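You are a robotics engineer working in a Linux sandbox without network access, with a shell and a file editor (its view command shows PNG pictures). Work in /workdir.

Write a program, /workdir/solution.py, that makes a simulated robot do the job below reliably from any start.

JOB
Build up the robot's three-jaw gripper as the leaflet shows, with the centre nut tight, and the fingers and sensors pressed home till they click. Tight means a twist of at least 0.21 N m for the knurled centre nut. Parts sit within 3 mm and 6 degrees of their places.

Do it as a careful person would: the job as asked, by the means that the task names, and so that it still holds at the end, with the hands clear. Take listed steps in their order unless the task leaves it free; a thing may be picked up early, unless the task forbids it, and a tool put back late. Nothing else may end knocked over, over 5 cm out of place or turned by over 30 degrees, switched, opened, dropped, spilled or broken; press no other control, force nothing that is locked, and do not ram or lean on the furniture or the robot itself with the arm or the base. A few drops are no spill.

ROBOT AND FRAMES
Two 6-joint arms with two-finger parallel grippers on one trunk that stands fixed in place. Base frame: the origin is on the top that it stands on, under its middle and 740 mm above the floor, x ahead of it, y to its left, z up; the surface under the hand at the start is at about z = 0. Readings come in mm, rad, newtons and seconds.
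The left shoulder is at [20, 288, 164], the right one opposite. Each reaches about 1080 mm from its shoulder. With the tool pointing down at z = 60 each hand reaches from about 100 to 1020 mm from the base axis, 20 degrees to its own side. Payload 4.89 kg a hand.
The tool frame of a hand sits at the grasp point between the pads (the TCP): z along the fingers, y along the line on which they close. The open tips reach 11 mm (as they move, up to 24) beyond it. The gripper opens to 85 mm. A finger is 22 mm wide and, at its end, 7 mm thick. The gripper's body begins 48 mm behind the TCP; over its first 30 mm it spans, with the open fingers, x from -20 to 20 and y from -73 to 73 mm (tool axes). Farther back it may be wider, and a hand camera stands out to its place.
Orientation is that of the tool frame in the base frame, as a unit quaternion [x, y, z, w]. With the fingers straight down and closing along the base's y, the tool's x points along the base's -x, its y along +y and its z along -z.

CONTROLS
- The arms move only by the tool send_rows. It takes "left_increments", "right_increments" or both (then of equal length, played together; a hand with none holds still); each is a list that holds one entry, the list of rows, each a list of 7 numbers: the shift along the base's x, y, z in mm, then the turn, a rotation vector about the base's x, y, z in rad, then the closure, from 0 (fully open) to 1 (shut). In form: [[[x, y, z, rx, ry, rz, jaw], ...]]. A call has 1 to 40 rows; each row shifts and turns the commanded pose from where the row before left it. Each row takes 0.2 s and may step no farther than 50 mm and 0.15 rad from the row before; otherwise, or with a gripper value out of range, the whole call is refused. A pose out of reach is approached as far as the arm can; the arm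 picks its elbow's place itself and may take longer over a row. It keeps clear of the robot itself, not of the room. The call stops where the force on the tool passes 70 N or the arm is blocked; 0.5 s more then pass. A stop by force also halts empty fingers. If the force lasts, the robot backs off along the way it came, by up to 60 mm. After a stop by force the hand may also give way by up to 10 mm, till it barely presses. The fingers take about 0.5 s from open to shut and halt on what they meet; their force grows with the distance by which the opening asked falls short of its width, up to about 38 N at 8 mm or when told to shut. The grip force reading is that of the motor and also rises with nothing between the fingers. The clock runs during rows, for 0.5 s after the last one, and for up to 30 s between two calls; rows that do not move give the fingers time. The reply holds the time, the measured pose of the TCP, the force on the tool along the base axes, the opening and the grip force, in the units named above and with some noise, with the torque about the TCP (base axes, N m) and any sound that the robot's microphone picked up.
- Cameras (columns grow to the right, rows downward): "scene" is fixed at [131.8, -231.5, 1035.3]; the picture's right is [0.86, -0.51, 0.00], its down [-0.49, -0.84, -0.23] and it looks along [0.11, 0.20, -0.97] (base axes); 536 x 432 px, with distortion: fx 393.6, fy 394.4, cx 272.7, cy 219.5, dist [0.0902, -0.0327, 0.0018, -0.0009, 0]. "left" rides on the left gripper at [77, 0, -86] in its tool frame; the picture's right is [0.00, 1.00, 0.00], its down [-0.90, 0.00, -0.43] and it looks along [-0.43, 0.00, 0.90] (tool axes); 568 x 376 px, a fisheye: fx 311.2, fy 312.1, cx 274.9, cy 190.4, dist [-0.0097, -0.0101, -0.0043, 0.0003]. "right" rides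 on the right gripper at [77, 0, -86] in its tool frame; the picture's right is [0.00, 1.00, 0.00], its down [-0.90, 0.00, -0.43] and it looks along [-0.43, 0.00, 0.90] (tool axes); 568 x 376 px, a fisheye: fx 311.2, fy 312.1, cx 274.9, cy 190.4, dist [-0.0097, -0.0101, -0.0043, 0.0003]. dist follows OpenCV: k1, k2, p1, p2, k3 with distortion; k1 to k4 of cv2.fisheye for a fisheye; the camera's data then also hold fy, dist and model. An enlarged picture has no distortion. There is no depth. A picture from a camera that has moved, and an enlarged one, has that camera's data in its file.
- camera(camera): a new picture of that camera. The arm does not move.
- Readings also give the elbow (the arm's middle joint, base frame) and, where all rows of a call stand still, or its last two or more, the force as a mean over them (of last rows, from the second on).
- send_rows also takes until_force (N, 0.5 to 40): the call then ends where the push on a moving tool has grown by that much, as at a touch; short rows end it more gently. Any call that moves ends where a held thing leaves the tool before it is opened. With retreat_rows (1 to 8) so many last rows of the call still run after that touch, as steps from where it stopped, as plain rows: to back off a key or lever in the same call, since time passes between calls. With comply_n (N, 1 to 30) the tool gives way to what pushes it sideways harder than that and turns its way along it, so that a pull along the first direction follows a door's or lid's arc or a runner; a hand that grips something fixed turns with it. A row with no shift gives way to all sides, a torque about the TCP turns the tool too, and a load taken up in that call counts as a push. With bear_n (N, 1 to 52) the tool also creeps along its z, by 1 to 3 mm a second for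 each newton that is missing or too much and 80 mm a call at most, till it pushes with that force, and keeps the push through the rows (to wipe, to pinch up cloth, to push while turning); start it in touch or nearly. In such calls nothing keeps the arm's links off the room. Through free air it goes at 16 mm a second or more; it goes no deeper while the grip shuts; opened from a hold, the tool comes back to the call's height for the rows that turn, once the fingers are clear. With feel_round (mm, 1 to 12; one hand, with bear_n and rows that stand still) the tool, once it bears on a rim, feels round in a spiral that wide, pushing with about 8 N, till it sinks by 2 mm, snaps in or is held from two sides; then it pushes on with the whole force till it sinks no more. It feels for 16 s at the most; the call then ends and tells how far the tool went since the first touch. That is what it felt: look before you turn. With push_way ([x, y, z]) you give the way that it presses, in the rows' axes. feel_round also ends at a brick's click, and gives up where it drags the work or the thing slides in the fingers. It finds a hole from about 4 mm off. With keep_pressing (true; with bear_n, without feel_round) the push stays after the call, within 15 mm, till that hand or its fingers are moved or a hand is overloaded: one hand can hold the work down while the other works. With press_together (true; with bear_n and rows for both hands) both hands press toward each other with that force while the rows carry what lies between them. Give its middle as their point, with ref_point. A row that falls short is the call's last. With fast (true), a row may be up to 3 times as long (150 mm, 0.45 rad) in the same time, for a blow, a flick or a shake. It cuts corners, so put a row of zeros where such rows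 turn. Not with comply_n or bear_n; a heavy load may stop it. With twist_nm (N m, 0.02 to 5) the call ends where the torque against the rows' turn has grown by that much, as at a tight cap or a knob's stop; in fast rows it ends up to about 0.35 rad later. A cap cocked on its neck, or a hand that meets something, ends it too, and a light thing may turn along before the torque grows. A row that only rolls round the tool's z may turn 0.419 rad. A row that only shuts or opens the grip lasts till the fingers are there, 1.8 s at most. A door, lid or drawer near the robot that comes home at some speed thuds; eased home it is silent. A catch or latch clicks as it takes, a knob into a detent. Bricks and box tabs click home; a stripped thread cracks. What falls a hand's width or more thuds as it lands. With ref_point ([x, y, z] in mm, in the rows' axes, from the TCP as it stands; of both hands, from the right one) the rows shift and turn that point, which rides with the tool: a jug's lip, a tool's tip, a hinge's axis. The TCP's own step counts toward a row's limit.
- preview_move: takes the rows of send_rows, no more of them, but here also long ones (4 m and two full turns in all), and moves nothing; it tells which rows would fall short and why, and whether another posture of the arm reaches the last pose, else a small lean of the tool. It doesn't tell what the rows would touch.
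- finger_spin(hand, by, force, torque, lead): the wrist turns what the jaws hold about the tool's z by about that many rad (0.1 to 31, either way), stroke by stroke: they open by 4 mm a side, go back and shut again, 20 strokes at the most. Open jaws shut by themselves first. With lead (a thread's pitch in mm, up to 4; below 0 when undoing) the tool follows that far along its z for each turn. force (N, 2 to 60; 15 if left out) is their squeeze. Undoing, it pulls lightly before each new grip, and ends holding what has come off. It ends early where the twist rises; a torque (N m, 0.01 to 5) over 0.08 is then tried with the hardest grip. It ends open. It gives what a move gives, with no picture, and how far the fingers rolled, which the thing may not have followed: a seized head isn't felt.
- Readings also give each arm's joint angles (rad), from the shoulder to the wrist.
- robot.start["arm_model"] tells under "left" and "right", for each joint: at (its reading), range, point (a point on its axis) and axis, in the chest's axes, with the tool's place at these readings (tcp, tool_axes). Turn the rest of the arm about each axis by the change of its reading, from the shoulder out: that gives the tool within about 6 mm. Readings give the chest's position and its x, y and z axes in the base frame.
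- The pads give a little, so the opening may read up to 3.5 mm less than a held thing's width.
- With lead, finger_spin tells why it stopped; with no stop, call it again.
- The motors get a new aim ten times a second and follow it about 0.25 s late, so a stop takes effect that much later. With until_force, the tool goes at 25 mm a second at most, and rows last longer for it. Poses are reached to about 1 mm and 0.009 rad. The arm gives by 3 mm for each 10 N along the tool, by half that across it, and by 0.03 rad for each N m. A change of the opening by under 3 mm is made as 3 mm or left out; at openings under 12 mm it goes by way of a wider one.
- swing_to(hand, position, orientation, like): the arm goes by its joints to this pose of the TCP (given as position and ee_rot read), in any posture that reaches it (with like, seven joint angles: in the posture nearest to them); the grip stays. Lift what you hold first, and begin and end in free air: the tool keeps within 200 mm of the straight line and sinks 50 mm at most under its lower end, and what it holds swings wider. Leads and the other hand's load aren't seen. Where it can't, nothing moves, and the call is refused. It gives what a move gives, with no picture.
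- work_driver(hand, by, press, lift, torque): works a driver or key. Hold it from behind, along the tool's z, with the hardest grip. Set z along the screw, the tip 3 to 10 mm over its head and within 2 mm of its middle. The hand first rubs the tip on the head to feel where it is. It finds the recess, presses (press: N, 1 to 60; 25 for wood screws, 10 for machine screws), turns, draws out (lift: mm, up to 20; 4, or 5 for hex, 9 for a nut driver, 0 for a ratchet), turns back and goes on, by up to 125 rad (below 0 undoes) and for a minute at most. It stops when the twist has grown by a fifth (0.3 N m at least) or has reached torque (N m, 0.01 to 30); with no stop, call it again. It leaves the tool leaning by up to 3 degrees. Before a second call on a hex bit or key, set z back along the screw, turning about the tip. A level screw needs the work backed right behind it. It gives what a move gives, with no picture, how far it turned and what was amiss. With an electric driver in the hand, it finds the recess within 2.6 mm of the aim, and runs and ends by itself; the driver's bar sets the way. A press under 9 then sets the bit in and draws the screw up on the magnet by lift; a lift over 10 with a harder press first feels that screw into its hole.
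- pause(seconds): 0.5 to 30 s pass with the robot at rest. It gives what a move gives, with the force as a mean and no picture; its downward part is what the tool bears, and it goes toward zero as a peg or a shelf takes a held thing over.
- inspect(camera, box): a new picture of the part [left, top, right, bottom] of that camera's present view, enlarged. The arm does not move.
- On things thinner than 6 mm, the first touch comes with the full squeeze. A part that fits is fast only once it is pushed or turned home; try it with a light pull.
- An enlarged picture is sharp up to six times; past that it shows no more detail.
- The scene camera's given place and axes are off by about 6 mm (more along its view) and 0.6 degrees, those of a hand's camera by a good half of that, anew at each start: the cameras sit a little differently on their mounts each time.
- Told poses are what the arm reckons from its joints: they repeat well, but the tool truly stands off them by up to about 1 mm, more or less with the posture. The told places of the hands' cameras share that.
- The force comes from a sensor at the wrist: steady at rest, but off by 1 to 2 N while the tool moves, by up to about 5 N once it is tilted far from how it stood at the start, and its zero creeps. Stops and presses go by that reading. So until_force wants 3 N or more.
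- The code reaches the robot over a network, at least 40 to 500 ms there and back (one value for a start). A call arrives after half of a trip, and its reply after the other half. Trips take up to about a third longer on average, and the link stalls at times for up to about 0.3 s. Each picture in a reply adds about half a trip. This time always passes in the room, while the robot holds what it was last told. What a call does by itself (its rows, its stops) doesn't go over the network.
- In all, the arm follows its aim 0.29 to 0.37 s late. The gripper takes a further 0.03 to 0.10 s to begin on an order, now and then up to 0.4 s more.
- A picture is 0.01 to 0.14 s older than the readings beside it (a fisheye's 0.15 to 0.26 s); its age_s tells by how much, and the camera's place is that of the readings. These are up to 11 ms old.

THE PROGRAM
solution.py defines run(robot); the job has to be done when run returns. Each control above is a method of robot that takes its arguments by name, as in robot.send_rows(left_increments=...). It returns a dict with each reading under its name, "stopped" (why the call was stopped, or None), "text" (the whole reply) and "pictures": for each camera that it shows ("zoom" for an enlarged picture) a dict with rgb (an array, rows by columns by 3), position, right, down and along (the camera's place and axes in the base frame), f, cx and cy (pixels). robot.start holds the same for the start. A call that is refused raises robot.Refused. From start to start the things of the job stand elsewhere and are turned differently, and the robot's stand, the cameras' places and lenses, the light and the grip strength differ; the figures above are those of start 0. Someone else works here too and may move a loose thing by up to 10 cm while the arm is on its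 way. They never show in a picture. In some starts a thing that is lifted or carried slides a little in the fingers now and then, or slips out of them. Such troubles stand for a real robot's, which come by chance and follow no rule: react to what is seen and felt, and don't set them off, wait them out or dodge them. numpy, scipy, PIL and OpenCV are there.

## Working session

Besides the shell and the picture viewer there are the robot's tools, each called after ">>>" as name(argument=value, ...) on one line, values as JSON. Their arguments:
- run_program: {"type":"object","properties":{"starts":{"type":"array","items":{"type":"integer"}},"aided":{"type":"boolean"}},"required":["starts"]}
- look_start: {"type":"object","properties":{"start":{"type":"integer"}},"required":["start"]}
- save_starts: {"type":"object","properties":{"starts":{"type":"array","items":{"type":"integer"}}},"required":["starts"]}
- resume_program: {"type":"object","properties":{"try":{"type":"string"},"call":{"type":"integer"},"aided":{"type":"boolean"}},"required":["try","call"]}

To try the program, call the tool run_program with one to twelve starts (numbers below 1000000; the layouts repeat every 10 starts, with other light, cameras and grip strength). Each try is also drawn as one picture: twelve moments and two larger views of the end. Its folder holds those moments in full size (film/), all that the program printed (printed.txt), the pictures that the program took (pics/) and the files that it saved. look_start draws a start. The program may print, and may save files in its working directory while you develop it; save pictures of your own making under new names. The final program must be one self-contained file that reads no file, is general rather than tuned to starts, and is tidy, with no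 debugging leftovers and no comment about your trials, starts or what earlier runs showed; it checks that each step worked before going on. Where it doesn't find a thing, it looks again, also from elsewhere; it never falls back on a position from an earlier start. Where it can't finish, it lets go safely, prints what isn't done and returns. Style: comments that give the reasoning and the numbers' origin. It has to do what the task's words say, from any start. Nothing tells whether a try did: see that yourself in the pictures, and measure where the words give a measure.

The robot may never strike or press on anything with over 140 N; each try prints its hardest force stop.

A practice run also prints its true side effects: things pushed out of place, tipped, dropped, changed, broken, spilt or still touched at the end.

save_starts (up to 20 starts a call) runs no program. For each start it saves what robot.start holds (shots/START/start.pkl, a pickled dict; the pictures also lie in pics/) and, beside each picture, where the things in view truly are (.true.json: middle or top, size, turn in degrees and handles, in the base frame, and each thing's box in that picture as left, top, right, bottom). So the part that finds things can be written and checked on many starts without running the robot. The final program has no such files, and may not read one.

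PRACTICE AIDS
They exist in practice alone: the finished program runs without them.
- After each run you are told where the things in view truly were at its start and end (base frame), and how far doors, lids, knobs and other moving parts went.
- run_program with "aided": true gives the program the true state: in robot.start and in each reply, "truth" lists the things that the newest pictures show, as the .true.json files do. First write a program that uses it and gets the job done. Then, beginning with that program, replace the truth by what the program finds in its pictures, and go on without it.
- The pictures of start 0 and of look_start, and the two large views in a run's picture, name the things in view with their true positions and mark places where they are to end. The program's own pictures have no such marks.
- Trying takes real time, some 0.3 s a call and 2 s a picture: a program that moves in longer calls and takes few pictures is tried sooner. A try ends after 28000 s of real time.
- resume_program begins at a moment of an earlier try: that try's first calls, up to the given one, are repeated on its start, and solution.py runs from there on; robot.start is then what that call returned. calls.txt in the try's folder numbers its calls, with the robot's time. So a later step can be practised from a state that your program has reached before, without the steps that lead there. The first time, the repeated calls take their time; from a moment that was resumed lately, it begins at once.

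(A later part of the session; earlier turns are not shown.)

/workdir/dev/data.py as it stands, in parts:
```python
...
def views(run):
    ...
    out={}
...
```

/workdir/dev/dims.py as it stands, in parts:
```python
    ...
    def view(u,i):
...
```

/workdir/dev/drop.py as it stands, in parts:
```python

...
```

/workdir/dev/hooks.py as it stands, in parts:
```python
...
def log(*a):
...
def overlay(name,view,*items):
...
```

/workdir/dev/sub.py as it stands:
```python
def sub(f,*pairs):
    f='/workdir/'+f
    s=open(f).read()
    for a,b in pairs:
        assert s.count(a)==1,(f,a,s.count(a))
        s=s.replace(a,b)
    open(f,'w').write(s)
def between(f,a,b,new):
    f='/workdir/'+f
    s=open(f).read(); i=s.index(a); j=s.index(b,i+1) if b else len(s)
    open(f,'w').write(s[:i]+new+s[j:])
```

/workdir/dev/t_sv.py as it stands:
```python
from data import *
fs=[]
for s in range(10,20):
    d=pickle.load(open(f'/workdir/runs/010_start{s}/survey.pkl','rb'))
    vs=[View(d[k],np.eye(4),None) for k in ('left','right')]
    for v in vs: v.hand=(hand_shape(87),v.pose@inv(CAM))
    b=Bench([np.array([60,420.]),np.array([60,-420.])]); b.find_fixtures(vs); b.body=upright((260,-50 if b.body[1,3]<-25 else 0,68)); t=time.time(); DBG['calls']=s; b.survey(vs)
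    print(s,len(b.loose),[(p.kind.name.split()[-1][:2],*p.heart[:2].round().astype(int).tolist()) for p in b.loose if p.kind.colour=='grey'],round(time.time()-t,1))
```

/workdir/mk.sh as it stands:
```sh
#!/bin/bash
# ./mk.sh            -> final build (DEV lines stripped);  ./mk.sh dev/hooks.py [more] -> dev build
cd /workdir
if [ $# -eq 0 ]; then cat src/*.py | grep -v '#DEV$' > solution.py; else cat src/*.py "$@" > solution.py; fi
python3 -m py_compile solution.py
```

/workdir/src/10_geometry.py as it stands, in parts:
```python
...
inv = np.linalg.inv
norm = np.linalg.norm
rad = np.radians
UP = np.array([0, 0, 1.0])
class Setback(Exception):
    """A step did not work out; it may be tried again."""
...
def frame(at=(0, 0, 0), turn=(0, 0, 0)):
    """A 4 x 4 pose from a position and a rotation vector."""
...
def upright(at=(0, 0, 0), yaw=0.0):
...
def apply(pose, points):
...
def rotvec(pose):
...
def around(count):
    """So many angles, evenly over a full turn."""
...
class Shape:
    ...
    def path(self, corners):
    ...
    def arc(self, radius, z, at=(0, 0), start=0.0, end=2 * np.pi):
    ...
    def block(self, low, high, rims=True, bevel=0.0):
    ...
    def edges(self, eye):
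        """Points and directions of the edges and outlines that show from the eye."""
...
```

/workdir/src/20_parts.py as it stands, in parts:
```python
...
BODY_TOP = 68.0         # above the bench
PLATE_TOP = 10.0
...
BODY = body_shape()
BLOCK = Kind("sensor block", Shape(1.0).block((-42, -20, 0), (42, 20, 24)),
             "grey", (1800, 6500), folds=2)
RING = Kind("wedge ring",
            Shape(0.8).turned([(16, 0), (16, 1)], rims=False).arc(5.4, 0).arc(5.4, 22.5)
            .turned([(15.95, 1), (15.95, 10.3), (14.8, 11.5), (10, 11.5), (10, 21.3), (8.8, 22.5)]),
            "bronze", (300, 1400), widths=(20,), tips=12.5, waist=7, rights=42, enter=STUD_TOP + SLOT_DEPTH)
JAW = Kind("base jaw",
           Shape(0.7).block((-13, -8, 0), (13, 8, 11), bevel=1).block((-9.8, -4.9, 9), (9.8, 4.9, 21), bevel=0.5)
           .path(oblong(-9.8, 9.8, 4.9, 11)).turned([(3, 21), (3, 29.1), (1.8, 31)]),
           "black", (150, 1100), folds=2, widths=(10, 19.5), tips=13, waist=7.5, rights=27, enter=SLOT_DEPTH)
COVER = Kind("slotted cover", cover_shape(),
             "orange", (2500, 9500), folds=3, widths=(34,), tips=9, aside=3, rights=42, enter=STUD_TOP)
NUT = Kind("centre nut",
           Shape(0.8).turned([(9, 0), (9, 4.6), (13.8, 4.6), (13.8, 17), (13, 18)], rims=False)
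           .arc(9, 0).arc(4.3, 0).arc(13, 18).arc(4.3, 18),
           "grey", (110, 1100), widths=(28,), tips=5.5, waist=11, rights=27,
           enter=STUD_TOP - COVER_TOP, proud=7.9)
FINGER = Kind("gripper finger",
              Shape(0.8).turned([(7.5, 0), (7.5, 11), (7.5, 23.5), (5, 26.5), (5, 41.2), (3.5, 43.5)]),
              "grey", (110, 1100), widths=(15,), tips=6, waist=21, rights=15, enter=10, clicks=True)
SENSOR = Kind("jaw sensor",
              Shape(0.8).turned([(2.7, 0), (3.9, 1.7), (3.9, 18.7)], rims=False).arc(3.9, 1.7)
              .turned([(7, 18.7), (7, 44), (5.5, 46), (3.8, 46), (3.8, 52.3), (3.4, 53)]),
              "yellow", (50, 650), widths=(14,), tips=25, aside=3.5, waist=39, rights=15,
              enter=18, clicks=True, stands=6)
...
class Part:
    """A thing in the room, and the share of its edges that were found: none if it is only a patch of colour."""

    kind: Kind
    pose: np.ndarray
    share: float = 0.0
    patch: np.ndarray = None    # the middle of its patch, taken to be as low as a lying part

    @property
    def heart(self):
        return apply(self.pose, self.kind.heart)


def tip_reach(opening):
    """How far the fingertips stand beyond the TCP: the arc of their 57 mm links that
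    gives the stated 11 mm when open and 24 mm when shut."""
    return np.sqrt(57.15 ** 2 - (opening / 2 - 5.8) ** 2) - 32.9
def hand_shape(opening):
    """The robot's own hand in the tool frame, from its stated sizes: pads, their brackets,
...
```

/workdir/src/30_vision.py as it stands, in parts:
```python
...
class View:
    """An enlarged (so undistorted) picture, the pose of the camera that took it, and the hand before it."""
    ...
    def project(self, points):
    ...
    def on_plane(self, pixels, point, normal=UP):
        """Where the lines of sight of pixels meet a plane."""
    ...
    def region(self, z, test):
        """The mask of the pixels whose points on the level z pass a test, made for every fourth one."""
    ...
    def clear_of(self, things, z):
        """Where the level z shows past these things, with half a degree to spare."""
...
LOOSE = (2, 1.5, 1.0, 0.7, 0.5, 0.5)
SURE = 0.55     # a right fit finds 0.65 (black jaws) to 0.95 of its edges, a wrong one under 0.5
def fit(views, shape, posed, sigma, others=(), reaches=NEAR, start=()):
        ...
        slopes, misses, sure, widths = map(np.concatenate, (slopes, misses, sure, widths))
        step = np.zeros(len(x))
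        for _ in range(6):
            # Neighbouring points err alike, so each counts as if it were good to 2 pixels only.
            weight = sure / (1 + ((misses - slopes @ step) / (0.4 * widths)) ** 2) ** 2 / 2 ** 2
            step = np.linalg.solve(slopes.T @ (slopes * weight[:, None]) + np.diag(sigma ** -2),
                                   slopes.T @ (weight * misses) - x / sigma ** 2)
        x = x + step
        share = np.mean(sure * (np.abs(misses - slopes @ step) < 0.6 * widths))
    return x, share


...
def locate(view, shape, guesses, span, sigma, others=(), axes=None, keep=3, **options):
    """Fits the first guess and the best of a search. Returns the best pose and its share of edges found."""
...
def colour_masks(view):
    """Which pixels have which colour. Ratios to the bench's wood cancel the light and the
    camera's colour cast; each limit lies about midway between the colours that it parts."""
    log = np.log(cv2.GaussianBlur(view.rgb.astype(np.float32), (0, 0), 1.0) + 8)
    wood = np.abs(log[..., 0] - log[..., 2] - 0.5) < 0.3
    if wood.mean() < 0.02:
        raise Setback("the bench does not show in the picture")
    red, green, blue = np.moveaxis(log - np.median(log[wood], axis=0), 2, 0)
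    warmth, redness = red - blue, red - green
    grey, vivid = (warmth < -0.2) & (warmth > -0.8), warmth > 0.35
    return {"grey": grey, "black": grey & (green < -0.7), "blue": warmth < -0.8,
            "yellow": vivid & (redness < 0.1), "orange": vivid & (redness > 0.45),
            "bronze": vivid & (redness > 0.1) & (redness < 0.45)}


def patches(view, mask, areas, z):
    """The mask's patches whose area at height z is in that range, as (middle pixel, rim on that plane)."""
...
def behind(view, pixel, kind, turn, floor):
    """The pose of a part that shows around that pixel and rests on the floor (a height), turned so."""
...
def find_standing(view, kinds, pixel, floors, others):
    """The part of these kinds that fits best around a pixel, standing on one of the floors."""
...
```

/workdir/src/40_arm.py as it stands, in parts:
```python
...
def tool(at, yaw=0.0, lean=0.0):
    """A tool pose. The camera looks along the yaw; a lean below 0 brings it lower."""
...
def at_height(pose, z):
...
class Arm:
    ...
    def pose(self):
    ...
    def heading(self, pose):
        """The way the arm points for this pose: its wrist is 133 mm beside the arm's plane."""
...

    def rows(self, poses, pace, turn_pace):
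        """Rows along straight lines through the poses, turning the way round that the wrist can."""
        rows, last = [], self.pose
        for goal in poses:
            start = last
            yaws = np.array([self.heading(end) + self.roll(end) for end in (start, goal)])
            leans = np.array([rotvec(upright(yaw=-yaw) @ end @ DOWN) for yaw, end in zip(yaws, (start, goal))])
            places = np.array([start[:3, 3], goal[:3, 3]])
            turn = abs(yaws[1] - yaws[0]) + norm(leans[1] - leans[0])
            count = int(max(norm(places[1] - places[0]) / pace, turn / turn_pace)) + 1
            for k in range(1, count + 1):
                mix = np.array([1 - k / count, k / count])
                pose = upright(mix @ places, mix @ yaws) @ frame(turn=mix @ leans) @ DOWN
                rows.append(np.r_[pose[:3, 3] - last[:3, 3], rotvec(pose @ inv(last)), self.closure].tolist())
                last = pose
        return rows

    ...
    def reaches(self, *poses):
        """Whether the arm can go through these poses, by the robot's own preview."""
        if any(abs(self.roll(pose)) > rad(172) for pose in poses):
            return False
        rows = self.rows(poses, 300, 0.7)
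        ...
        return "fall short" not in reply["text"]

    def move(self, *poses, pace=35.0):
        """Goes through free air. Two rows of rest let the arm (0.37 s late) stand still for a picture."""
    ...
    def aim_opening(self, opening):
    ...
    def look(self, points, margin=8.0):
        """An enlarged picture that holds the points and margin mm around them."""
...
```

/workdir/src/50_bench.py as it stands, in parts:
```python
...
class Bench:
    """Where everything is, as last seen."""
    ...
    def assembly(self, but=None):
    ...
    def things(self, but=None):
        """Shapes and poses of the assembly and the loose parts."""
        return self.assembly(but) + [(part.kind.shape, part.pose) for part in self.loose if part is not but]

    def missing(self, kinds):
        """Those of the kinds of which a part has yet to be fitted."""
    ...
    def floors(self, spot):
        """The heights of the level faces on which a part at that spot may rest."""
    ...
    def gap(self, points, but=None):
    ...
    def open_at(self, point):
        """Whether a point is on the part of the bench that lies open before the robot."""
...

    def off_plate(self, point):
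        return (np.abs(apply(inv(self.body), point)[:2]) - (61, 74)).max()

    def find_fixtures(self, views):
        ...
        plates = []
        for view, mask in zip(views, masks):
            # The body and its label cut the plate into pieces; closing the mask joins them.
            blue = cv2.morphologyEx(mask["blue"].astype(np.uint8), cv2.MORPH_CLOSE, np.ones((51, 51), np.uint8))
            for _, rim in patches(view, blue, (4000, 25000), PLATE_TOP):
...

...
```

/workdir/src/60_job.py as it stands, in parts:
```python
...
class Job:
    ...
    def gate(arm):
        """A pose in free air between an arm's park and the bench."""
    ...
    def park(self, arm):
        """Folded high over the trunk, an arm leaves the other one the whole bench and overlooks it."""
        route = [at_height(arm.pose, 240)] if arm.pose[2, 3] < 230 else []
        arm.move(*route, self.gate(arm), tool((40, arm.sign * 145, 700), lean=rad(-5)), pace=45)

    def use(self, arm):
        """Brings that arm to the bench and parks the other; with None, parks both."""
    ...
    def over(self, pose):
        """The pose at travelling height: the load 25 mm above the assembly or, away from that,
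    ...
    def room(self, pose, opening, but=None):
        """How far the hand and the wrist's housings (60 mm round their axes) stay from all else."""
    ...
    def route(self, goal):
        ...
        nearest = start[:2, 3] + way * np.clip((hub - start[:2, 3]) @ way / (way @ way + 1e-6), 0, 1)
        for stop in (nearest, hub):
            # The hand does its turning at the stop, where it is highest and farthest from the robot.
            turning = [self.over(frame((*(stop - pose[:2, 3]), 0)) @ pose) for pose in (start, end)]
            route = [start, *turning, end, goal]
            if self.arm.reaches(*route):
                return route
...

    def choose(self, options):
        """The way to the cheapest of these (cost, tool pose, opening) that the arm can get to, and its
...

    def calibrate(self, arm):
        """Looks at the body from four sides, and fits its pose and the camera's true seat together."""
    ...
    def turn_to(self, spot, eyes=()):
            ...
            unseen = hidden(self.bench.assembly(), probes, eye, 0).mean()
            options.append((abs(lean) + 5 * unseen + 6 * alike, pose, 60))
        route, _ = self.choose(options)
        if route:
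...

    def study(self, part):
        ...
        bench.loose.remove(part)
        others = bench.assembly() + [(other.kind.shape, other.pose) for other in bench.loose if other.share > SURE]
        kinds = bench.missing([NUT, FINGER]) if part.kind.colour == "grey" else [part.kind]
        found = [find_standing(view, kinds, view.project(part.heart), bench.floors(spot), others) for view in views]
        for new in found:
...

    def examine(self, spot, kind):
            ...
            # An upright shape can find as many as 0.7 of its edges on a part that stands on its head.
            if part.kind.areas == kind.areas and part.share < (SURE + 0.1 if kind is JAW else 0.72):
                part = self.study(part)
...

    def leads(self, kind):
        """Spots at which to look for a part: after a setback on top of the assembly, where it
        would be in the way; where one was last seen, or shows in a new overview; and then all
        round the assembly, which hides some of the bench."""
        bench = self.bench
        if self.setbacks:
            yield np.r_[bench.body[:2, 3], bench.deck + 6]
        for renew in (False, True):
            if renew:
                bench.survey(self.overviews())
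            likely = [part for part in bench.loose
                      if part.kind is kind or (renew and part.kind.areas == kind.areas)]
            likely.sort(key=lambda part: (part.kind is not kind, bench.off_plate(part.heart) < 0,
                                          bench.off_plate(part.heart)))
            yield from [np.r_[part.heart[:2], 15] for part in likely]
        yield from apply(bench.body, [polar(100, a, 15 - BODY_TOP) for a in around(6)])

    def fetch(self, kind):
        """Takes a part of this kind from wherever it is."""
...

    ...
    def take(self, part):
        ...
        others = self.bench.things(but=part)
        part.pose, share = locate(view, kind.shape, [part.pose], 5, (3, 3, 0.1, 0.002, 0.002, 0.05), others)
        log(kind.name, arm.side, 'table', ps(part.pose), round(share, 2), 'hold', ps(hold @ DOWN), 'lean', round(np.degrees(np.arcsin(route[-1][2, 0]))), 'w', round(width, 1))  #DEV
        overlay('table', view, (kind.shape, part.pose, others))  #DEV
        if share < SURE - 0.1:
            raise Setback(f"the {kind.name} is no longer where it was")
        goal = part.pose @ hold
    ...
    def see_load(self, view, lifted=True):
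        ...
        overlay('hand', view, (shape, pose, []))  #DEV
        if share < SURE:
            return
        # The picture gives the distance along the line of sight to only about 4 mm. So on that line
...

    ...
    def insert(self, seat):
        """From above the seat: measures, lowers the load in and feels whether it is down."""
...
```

View /tmp/m.png

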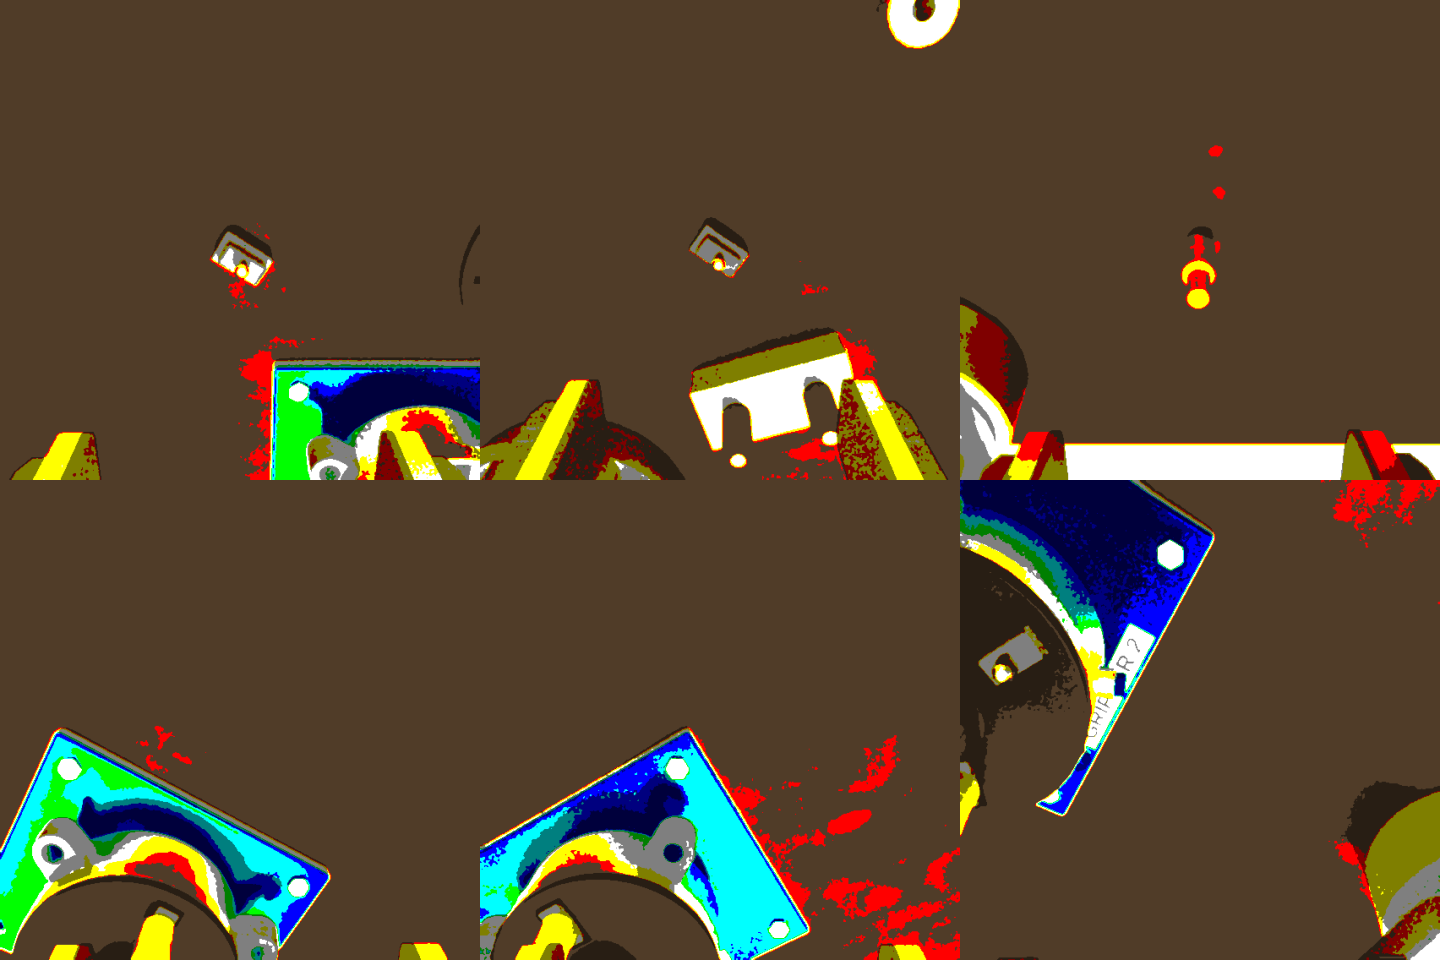

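```bash
cd /workdir; python3 - <<'E'
import sys; sys.path.insert(0,'dev')
from sub import *
sub('src/20_parts.py',('(13.8, 17), (13, 18)]','(13.8, 17), (12.9, 18)]'),('.arc(13, 18)','.arc(12.9, 18)'),
('''    @property
    def heart(self):
        return apply(self.pose, self.kind.heart)
''','''    @property
    def heart(self):
        return apply(self.pose, self.kind.heart)

    @property
    def solid(self):
        return self.kind.shape, self.pose
'''))
sub('src/30_vision.py',('''        share = np.mean(sure * (np.abs(misses - slopes @ step) < 0.6 * widths))
''','''        # A part in plain view has 150 edge points or more; a few that match prove nothing.
        share = sure @ (np.abs(misses - slopes @ step) < 0.6 * widths) / max(len(sure), 90)
'''),('"blue": warmth < -0.8,\n','"blue": warmth < -0.8, "bluish": warmth < -0.62,\n'),
('''lies about midway between the colours that it parts."""''','''lies about midway between the colours that it parts.
    In glare the blue plate is only bluish."""'''))
f='src/50_bench.py'
sub(f,('[(part.kind.shape, part.pose) for part in self.loose if part is not but]','[part.solid for part in self.loose if part is not but]'),
('''    @property
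    def deck(self):''','''    def alike(self, kind):
        """The kinds that a patch of this one's colour may be: bare and blackened steel can look the same."""
        steel = [JAW, NUT, FINGER]
        return self.missing(steel) if kind in self.missing(steel) else [kind]

    @property
    def deck(self):'''),
('''    def off_plate(self, point):
        return (np.abs(apply(inv(self.body), point)[:2]) - (61, 74)).max()
''','''    def off_plate(self, points):
        return (np.abs(apply(inv(self.body), points)[..., :2]) - (61, 74)).max(-1)
'''),
('''        for view, mask in zip(views, masks):
            # The body and its label cut the plate into pieces; closing the mask joins them.
            blue = cv2.morphologyEx(mask["blue"]''','''        for (view, mask), colour in product(zip(views, masks), ("blue", "bluish")):
            # The body and its label cut the plate into pieces; closing the mask joins them.
            blue = cv2.morphologyEx(mask[colour]'''))
between(f,'''        for view, mask in zip(views, masks):
            for _, rim in patches(view, mask["grey"]''',None,'''        rims = np.vstack([np.zeros((0, 2))] + [rim for view, mask in zip(views, masks)
                                               for _, rim in patches(view, mask["grey"], (9000, np.inf), 0)])
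        for y in range(-420, 421, 40):
            front = rims[(abs(rims[:, 1] - y) < 30) & (rims[:, 0] > self.body[0, 3] + 130), 0].min(initial=580)
            if front < 580:
                # The leaflet leans back at about 50 degrees; these steps lie over it.
                for back, top in ((-6, 60), (35, 150), (100, 300)):
                    self.furniture.block((front + back, y - 20, 0), (800, y + 20, top), rims=False)

    def open_pixels(self, view, bluish, on_deck):
        """Where the view shows the assembly's top face, or else the bench and what isn't blue on the plate."""
        fixed = self.assembly() + [(self.furniture, np.eye(4)), view.hand]
        if on_deck:
            return view.clear_of(fixed, self.deck) & view.region(
                self.deck, lambda points: norm(points[:, :2] - self.body[:2, 3], axis=1) < 45)
        plate = view.region(PLATE_TOP, lambda points: self.off_plate(points) < -2)
        return view.clear_of(fixed, 0) | (plate & ~bluish & view.clear_of(fixed, PLATE_TOP))

    def recognise(self, view, rough, seen):
        """The standing part whose edges show at a rough one, if there is one that hasn't been seen yet."""
        spot = view.on_plane(view.project(rough.heart), UP * (self.floors(rough.heart)[0] + 8))
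        part = find_standing(view, self.alike(rough.kind), view.project(rough.heart), self.floors(rough.heart),
                             self.assembly() + [other.solid for other in seen if other.share])
        part.patch = spot
        in_body = BODY.gap(apply(inv(self.body) @ part.pose, part.kind.skin)) < -3
        known = any(other.kind is part.kind and norm(other.heart - part.heart) < 10 for other in seen)
        return part if part.share > SURE and not in_body and not known else None

    def sight(self, view, middle=UP, radius=np.inf, wanted=None):
        """Renews what is known within radius of a point. If a kind is wanted, shapes are fitted
        too; if the point is on the assembly's top face, that kind is looked for there."""
        masks, seen, on_deck = colour_masks(view), [], middle[2] > BODY_TOP
        clear, level = self.open_pixels(view, masks["bluish"], on_deck), self.deck + 8 if on_deck else PLATE_TOP

        def blot_out(part):
            rest = view.clear_of([part.solid], -2)
            for colour in ("grey", "black", part.kind.colour):
                masks[colour] = masks[colour] & rest

        # Colours can fail in glare, so what stood here before is first looked for by its edges.
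        for old in sorted(self.loose, key=lambda old: old.kind is not BLOCK) if wanted and not on_deck else ():
            part = norm(old.heart[:2] - middle[:2]) < radius + old.kind.radius and self.recognise(view, old, seen)
            if part and part.share > SURE + 0.08:
                seen.append(part)
                blot_out(part)
        groups = [[BLOCK]] + [self.missing(kinds) for kinds in ([SENSOR], [COVER], [RING], [JAW], [NUT, FINGER])]
        # A second round finds a part whose patch ran together with that of one found in the first.
        for kinds in [[wanted]] if on_deck else [kinds for kinds in groups if kinds for _ in range(2 if wanted else 1)]:
            for pixel, rim in patches(view, masks[kinds[0].colour] & clear, kinds[0].areas, level):
                spot = np.r_[rim.mean(0), level]
                if (norm(spot[:2] - middle[:2]) > radius + 15 or not self.open_at(spot)
                        or any(part.kind in self.alike(kinds[0]) and norm(part.patch - spot) < 18 for part in seen)):
                    continue
                # Going by its patch alone: the nut is 28 mm across, a finger 15.
                kind = kinds[0] if min(cv2.minAreaRect(rim)[1]) > 22 else kinds[-1]
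                along = cv2.fitLine(rim, cv2.DIST_L2, 0, 0.01, 0.01)[:2, 0]
                rough = Part(kind, behind(view, pixel, kind, upright(yaw=np.arctan2(along[1], along[0])),
                                          self.floors(spot)[0] + kind.stands), patch=spot)
                seen.append(wanted and self.recognise(view, rough, seen) or rough)
                blot_out(seen[-1])
        log('  sight', [(p.kind.name.split()[-1], p.heart.round().tolist(), round(float(p.share), 2)) for p in seen])  #DEV
        overlay('sight', view, *[(p.kind.shape, p.pose, []) for p in seen])  #DEV
        self.loose = seen + [old for old in self.loose if (on_deck or norm(old.heart[:2] - middle[:2]) > radius)
                             and not self.among(old, seen)]
        return seen

    def among(self, part, others):
        return any(other.kind in self.alike(part.kind) and norm(other.heart - part.heart) < 10 + part.kind.radius
                   for other in others)

    def survey(self, views):
        """Renews all that is known. Where views overlap, the nearer one counts."""
        seen = [(norm(part.heart - view.eye), part) for view in views for part in self.sight(view)]
        self.loose = []
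        for _, part in sorted(seen, key=lambda entry: entry[0]):
            if not self.among(part, self.loose):
                self.loose.append(part)
''')
f='src/60_job.py'
sub(f,('''        for stop in (nearest, hub):
            # The hand does its turning at the stop, where it is highest and farthest from the robot.
            turning = [self.over(frame((*(stop - pose[:2, 3]), 0)) @ pose) for pose in (start, end)]
            route = [start, *turning, end, goal]
''','''        for stop in (nearest, hub):
            # The hand does its turning at the stop, where it is highest and farthest from the robot.
            route = [start, *(self.over(self.arm.shifted(pose, stop)) for pose in (start, end)), end, goal]
'''),
('''    def calibrate(self, arm):''','''    def sweep(self):
        """Pictures from nearer and from other sides, which have their glare and their blind spots elsewhere."""
        for arm in sorted(self.arms, key=lambda arm: arm is not self.arm):
            self.use(arm)
            for x, y in ((390, 90), (390, 320), (190, 260), (190, 120)):
                spot = np.array([x, -arm.sign * y, 0])
                route, _ = self.choose([(0, tool(spot + 330 * UP, yaw), 85) for yaw in around(8)])
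                if route:
                    arm.move(*(at_height(pose, 330) for pose in route))
                    yield arm.look(spot, 230)

    def calibrate(self, arm):'''),
('''            options.append((abs(lean) + 5 * unseen + 6 * alike, pose, 60))
''','''            if self.room(pose, 60) > 5:
                options.append((abs(lean) + 5 * unseen + 6 * alike, pose, 60))
'''),
('''[(other.kind.shape, other.pose) for other in bench.loose if other.share > SURE]
        kinds = bench.missing([NUT, FINGER]) if part.kind.colour == "grey" else [part.kind]
''','''[other.solid for other in bench.loose if other.share]
        kinds = bench.alike(part.kind)
'''),
('''            if part.kind.areas == kind.areas and part.share < (SURE + 0.1 if kind is JAW else 0.72):''',
'''            if part.kind in self.bench.alike(kind) and part.share < (SURE + 0.1 if part.kind is JAW else 0.72):'''),
('''        part.pose, share = locate(view, kind.shape, [part.pose], 5, (3, 3, 0.1, 0.002, 0.002, 0.05), others)
''','''        part.pose, share = locate(view, kind.shape, [part.pose], 5, (3, 3, 0.1, 0.002, 0.002, 0.05), others,
                                  reaches=LOOSE)
'''),
('''        if share < SURE - 0.1:
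            raise Setback(f"the {kind.name} is no longer''','''        if share < SURE:
            raise Setback(f"the {kind.name} is no longer'''))
between(f,'    def leads(self, kind):','    def fetch','''    def leads(self, kind):
        """Spots at which to look for a part: after a setback on top of the assembly, where it
        would be in the way; then where one was last seen, or shows in new pictures of the bench."""
        bench = self.bench
        if self.setbacks:
            yield np.r_[bench.body[:2, 3], bench.deck + 8]
        for pictures in (None, self.overviews, self.sweep):
            if pictures:
                bench.survey(pictures())
            likely = [part for part in bench.loose if part.kind in (bench.alike(kind) if pictures else [kind])]
            likely.sort(key=lambda part: (part.kind is not kind, bench.off_plate(part.heart) < 0,
                                          bench.off_plate(part.heart)))
            yield from [np.r_[part.heart[:2], 15] for part in likely]

''')
sub('src/40_arm.py',('''    def rows(self, poses''','''    def shifted(self, pose, spot):
        """The pose moved over another spot, and turned only as far as keeps the last joint off its ends."""
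        moved = frame((*(spot - pose[:2, 3]), 0)) @ pose
        roll = self.roll(pose) + self.heading(pose) - self.heading(moved)
        return upright(moved[:3, 3], np.clip(roll, -2.8, 2.8) - roll) @ frame(turn=rotvec(pose))

    def rows(self, poses'''),
('if any(abs(self.roll(pose)) > rad(172) for pose in poses):','if abs(self.roll(poses[-1])) > rad(170):'))
E
./mk.sh dev/hooks.py; cd dev; python3 t_sv.py | cut -c1-200
cat > t_sight.py <<'E'
from data import *
K={k.name:k for k in (BLOCK,RING,JAW,COVER,NUT,FINGER,SENSOR)}
def bench_at(run,step):
    d=pickle.load(open(f'/workdir/runs/{run}/snap{step:02d}.pkl','rb'))
    b=Bench([np.array([60,420.]),np.array([60,-420.])]); b.body=d['body']; b.fitted=[(K[n],p) for n,p in d['fitted']]; b.loose=[Part(K[n],p,s) for n,p,s in d['loose']]
    return b,d
def view_at(run,V,c,d,op=60):
    side=[l for l in open(f'/workdir/runs/{run}/calls.txt') if l.split()[0]==str(c)][0]; side='left' if 'left' in side else 'right'
    mount,body,_,cam=d['arms'][side]; T=View(V[c],np.eye(4)).pose@inv(cam)
    return View(V[c],mount,(hand_shape(op+2.5),T)),body
if __name__=='__main__':
  run='018_start37'; V=views(run)
  for step,c,spot,kind in ((2,74,(378,91),JAW),(2,77,(240,327),JAW),(8,387,(77,-146),FINGER),(8,397,(360,0),FINGER),(8,476,(310,-87),FINGER)):
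    b,d=bench_at(run,step); v,b.body=view_at(run,V,c,d); t=time.time()
    print(c,[(p.kind.name,p.heart.round(),round(p.share,2)) for p in b.sight(v,np.r_[spot,15.],65,kind)],time.time()-t)
E
sed -n 74,76p ../runs/018_start37/calls.txt | cut -c1-200; python3 t_sight.py
```

```text
10 12 [('fi', 136, -149), ('bl', 90, 292), ('nu', 148, 186), ('fi', 176, -274), ('fi', 287, -324)] 0.6
11 12 [('nu', 123, 111), ('bl', 138, 234), ('fi', 204, -164), ('fi', 215, -370), ('fi', 306, -351)] 0.6
12 12 [('nu', 105, 116), ('bl', 192, 305), ('fi', 219, -359), ('fi', 298, -254), ('fi', 317, -211)] 0.6
13 13 [('nu', 100, 117), ('bl', 113, 248), ('fi', 107, -328), ('fi', 223, -133), ('fi', 235, -224), ('fi', 292, -411)] 0.6
14 12 [('bl', 127, 251), ('fi', 182, -246), ('fi', 219, -188), ('nu', 248, 188), ('fi', 288, -316)] 0.5
15 12 [('fi', 113, -202), ('fi', 218, -246), ('bl', 182, 316), ('nu', 241, 177), ('fi', 353, -334)] 0.6
16 13 [('fi', 99, -117), ('bl', 106, 220), ('fi', 152, -299), ('fi', 185, 11), ('fi', 233, -183), ('nu', 208, 167)] 0.6
17 12 [('fi', 72, -144), ('bl', 163, 304), ('fi', 260, -143), ('fi', 169, -374), ('nu', 345, 256)] 0.6
18 13 [('fi', 95, -166), ('fi', 186, 43), ('bl', 142, 289), ('fi', 228, -165), ('nu', 203, 253), ('fi', 176, -364)] 0.6
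19 12 [('nu', 88, 143), ('fi', 86, -282), ('fi', 151, -216), ('bl', 184, 311), ('fi', 314, -322)] 0.6
74 178.2 s inspect
75 179.5 s preview_move
76 183.4 s send_rows
74 [('base jaw', array([379.,  91.,  16.]), np.float32(0.7))] 0.6127364635467529
77 [('sensor block', array([161., 297.,  12.]), np.float32(0.88)), ('base jaw', array([240., 327.,  16.]), np.float32(0.77))] 0.8239552974700928
387 [('gripper finger', array([  74., -149.,   22.]), np.float32(0.7))] 0.35888195037841797
397 [] 0.15165114402770996
476 [] 0.1649622917175293
```

```bash
cd /workdir; python3 - <<'E'
import sys; sys.path.insert(0,'dev')
from sub import *
sub('src/60_job.py',('''                route, _ = self.choose([(0, tool(spot + 330 * UP, yaw), 85) for yaw in around(8)])
                if route:
                    arm.move(*(at_height(pose, 330) for pose in route))
''','''                route = at_height(arm.pose, 330), tool(spot + 330 * UP, arm.heading(tool(spot)))
                if arm.reaches(*route):
                    arm.move(*route)
'''),('''        route = [at_height(arm.pose, 240)] if arm.pose[2, 3] < 230 else []
        arm.move(*route, self.gate(arm),''','''        if arm.pose[2, 3] < 230:
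            arm.move(at_height(arm.pose, 240))
        arm.aim_opening(85)
        arm.move(self.gate(arm),'''))
E
./mk.sh dev/hooks.py dev/drop.py
```

```text
(no output)
```

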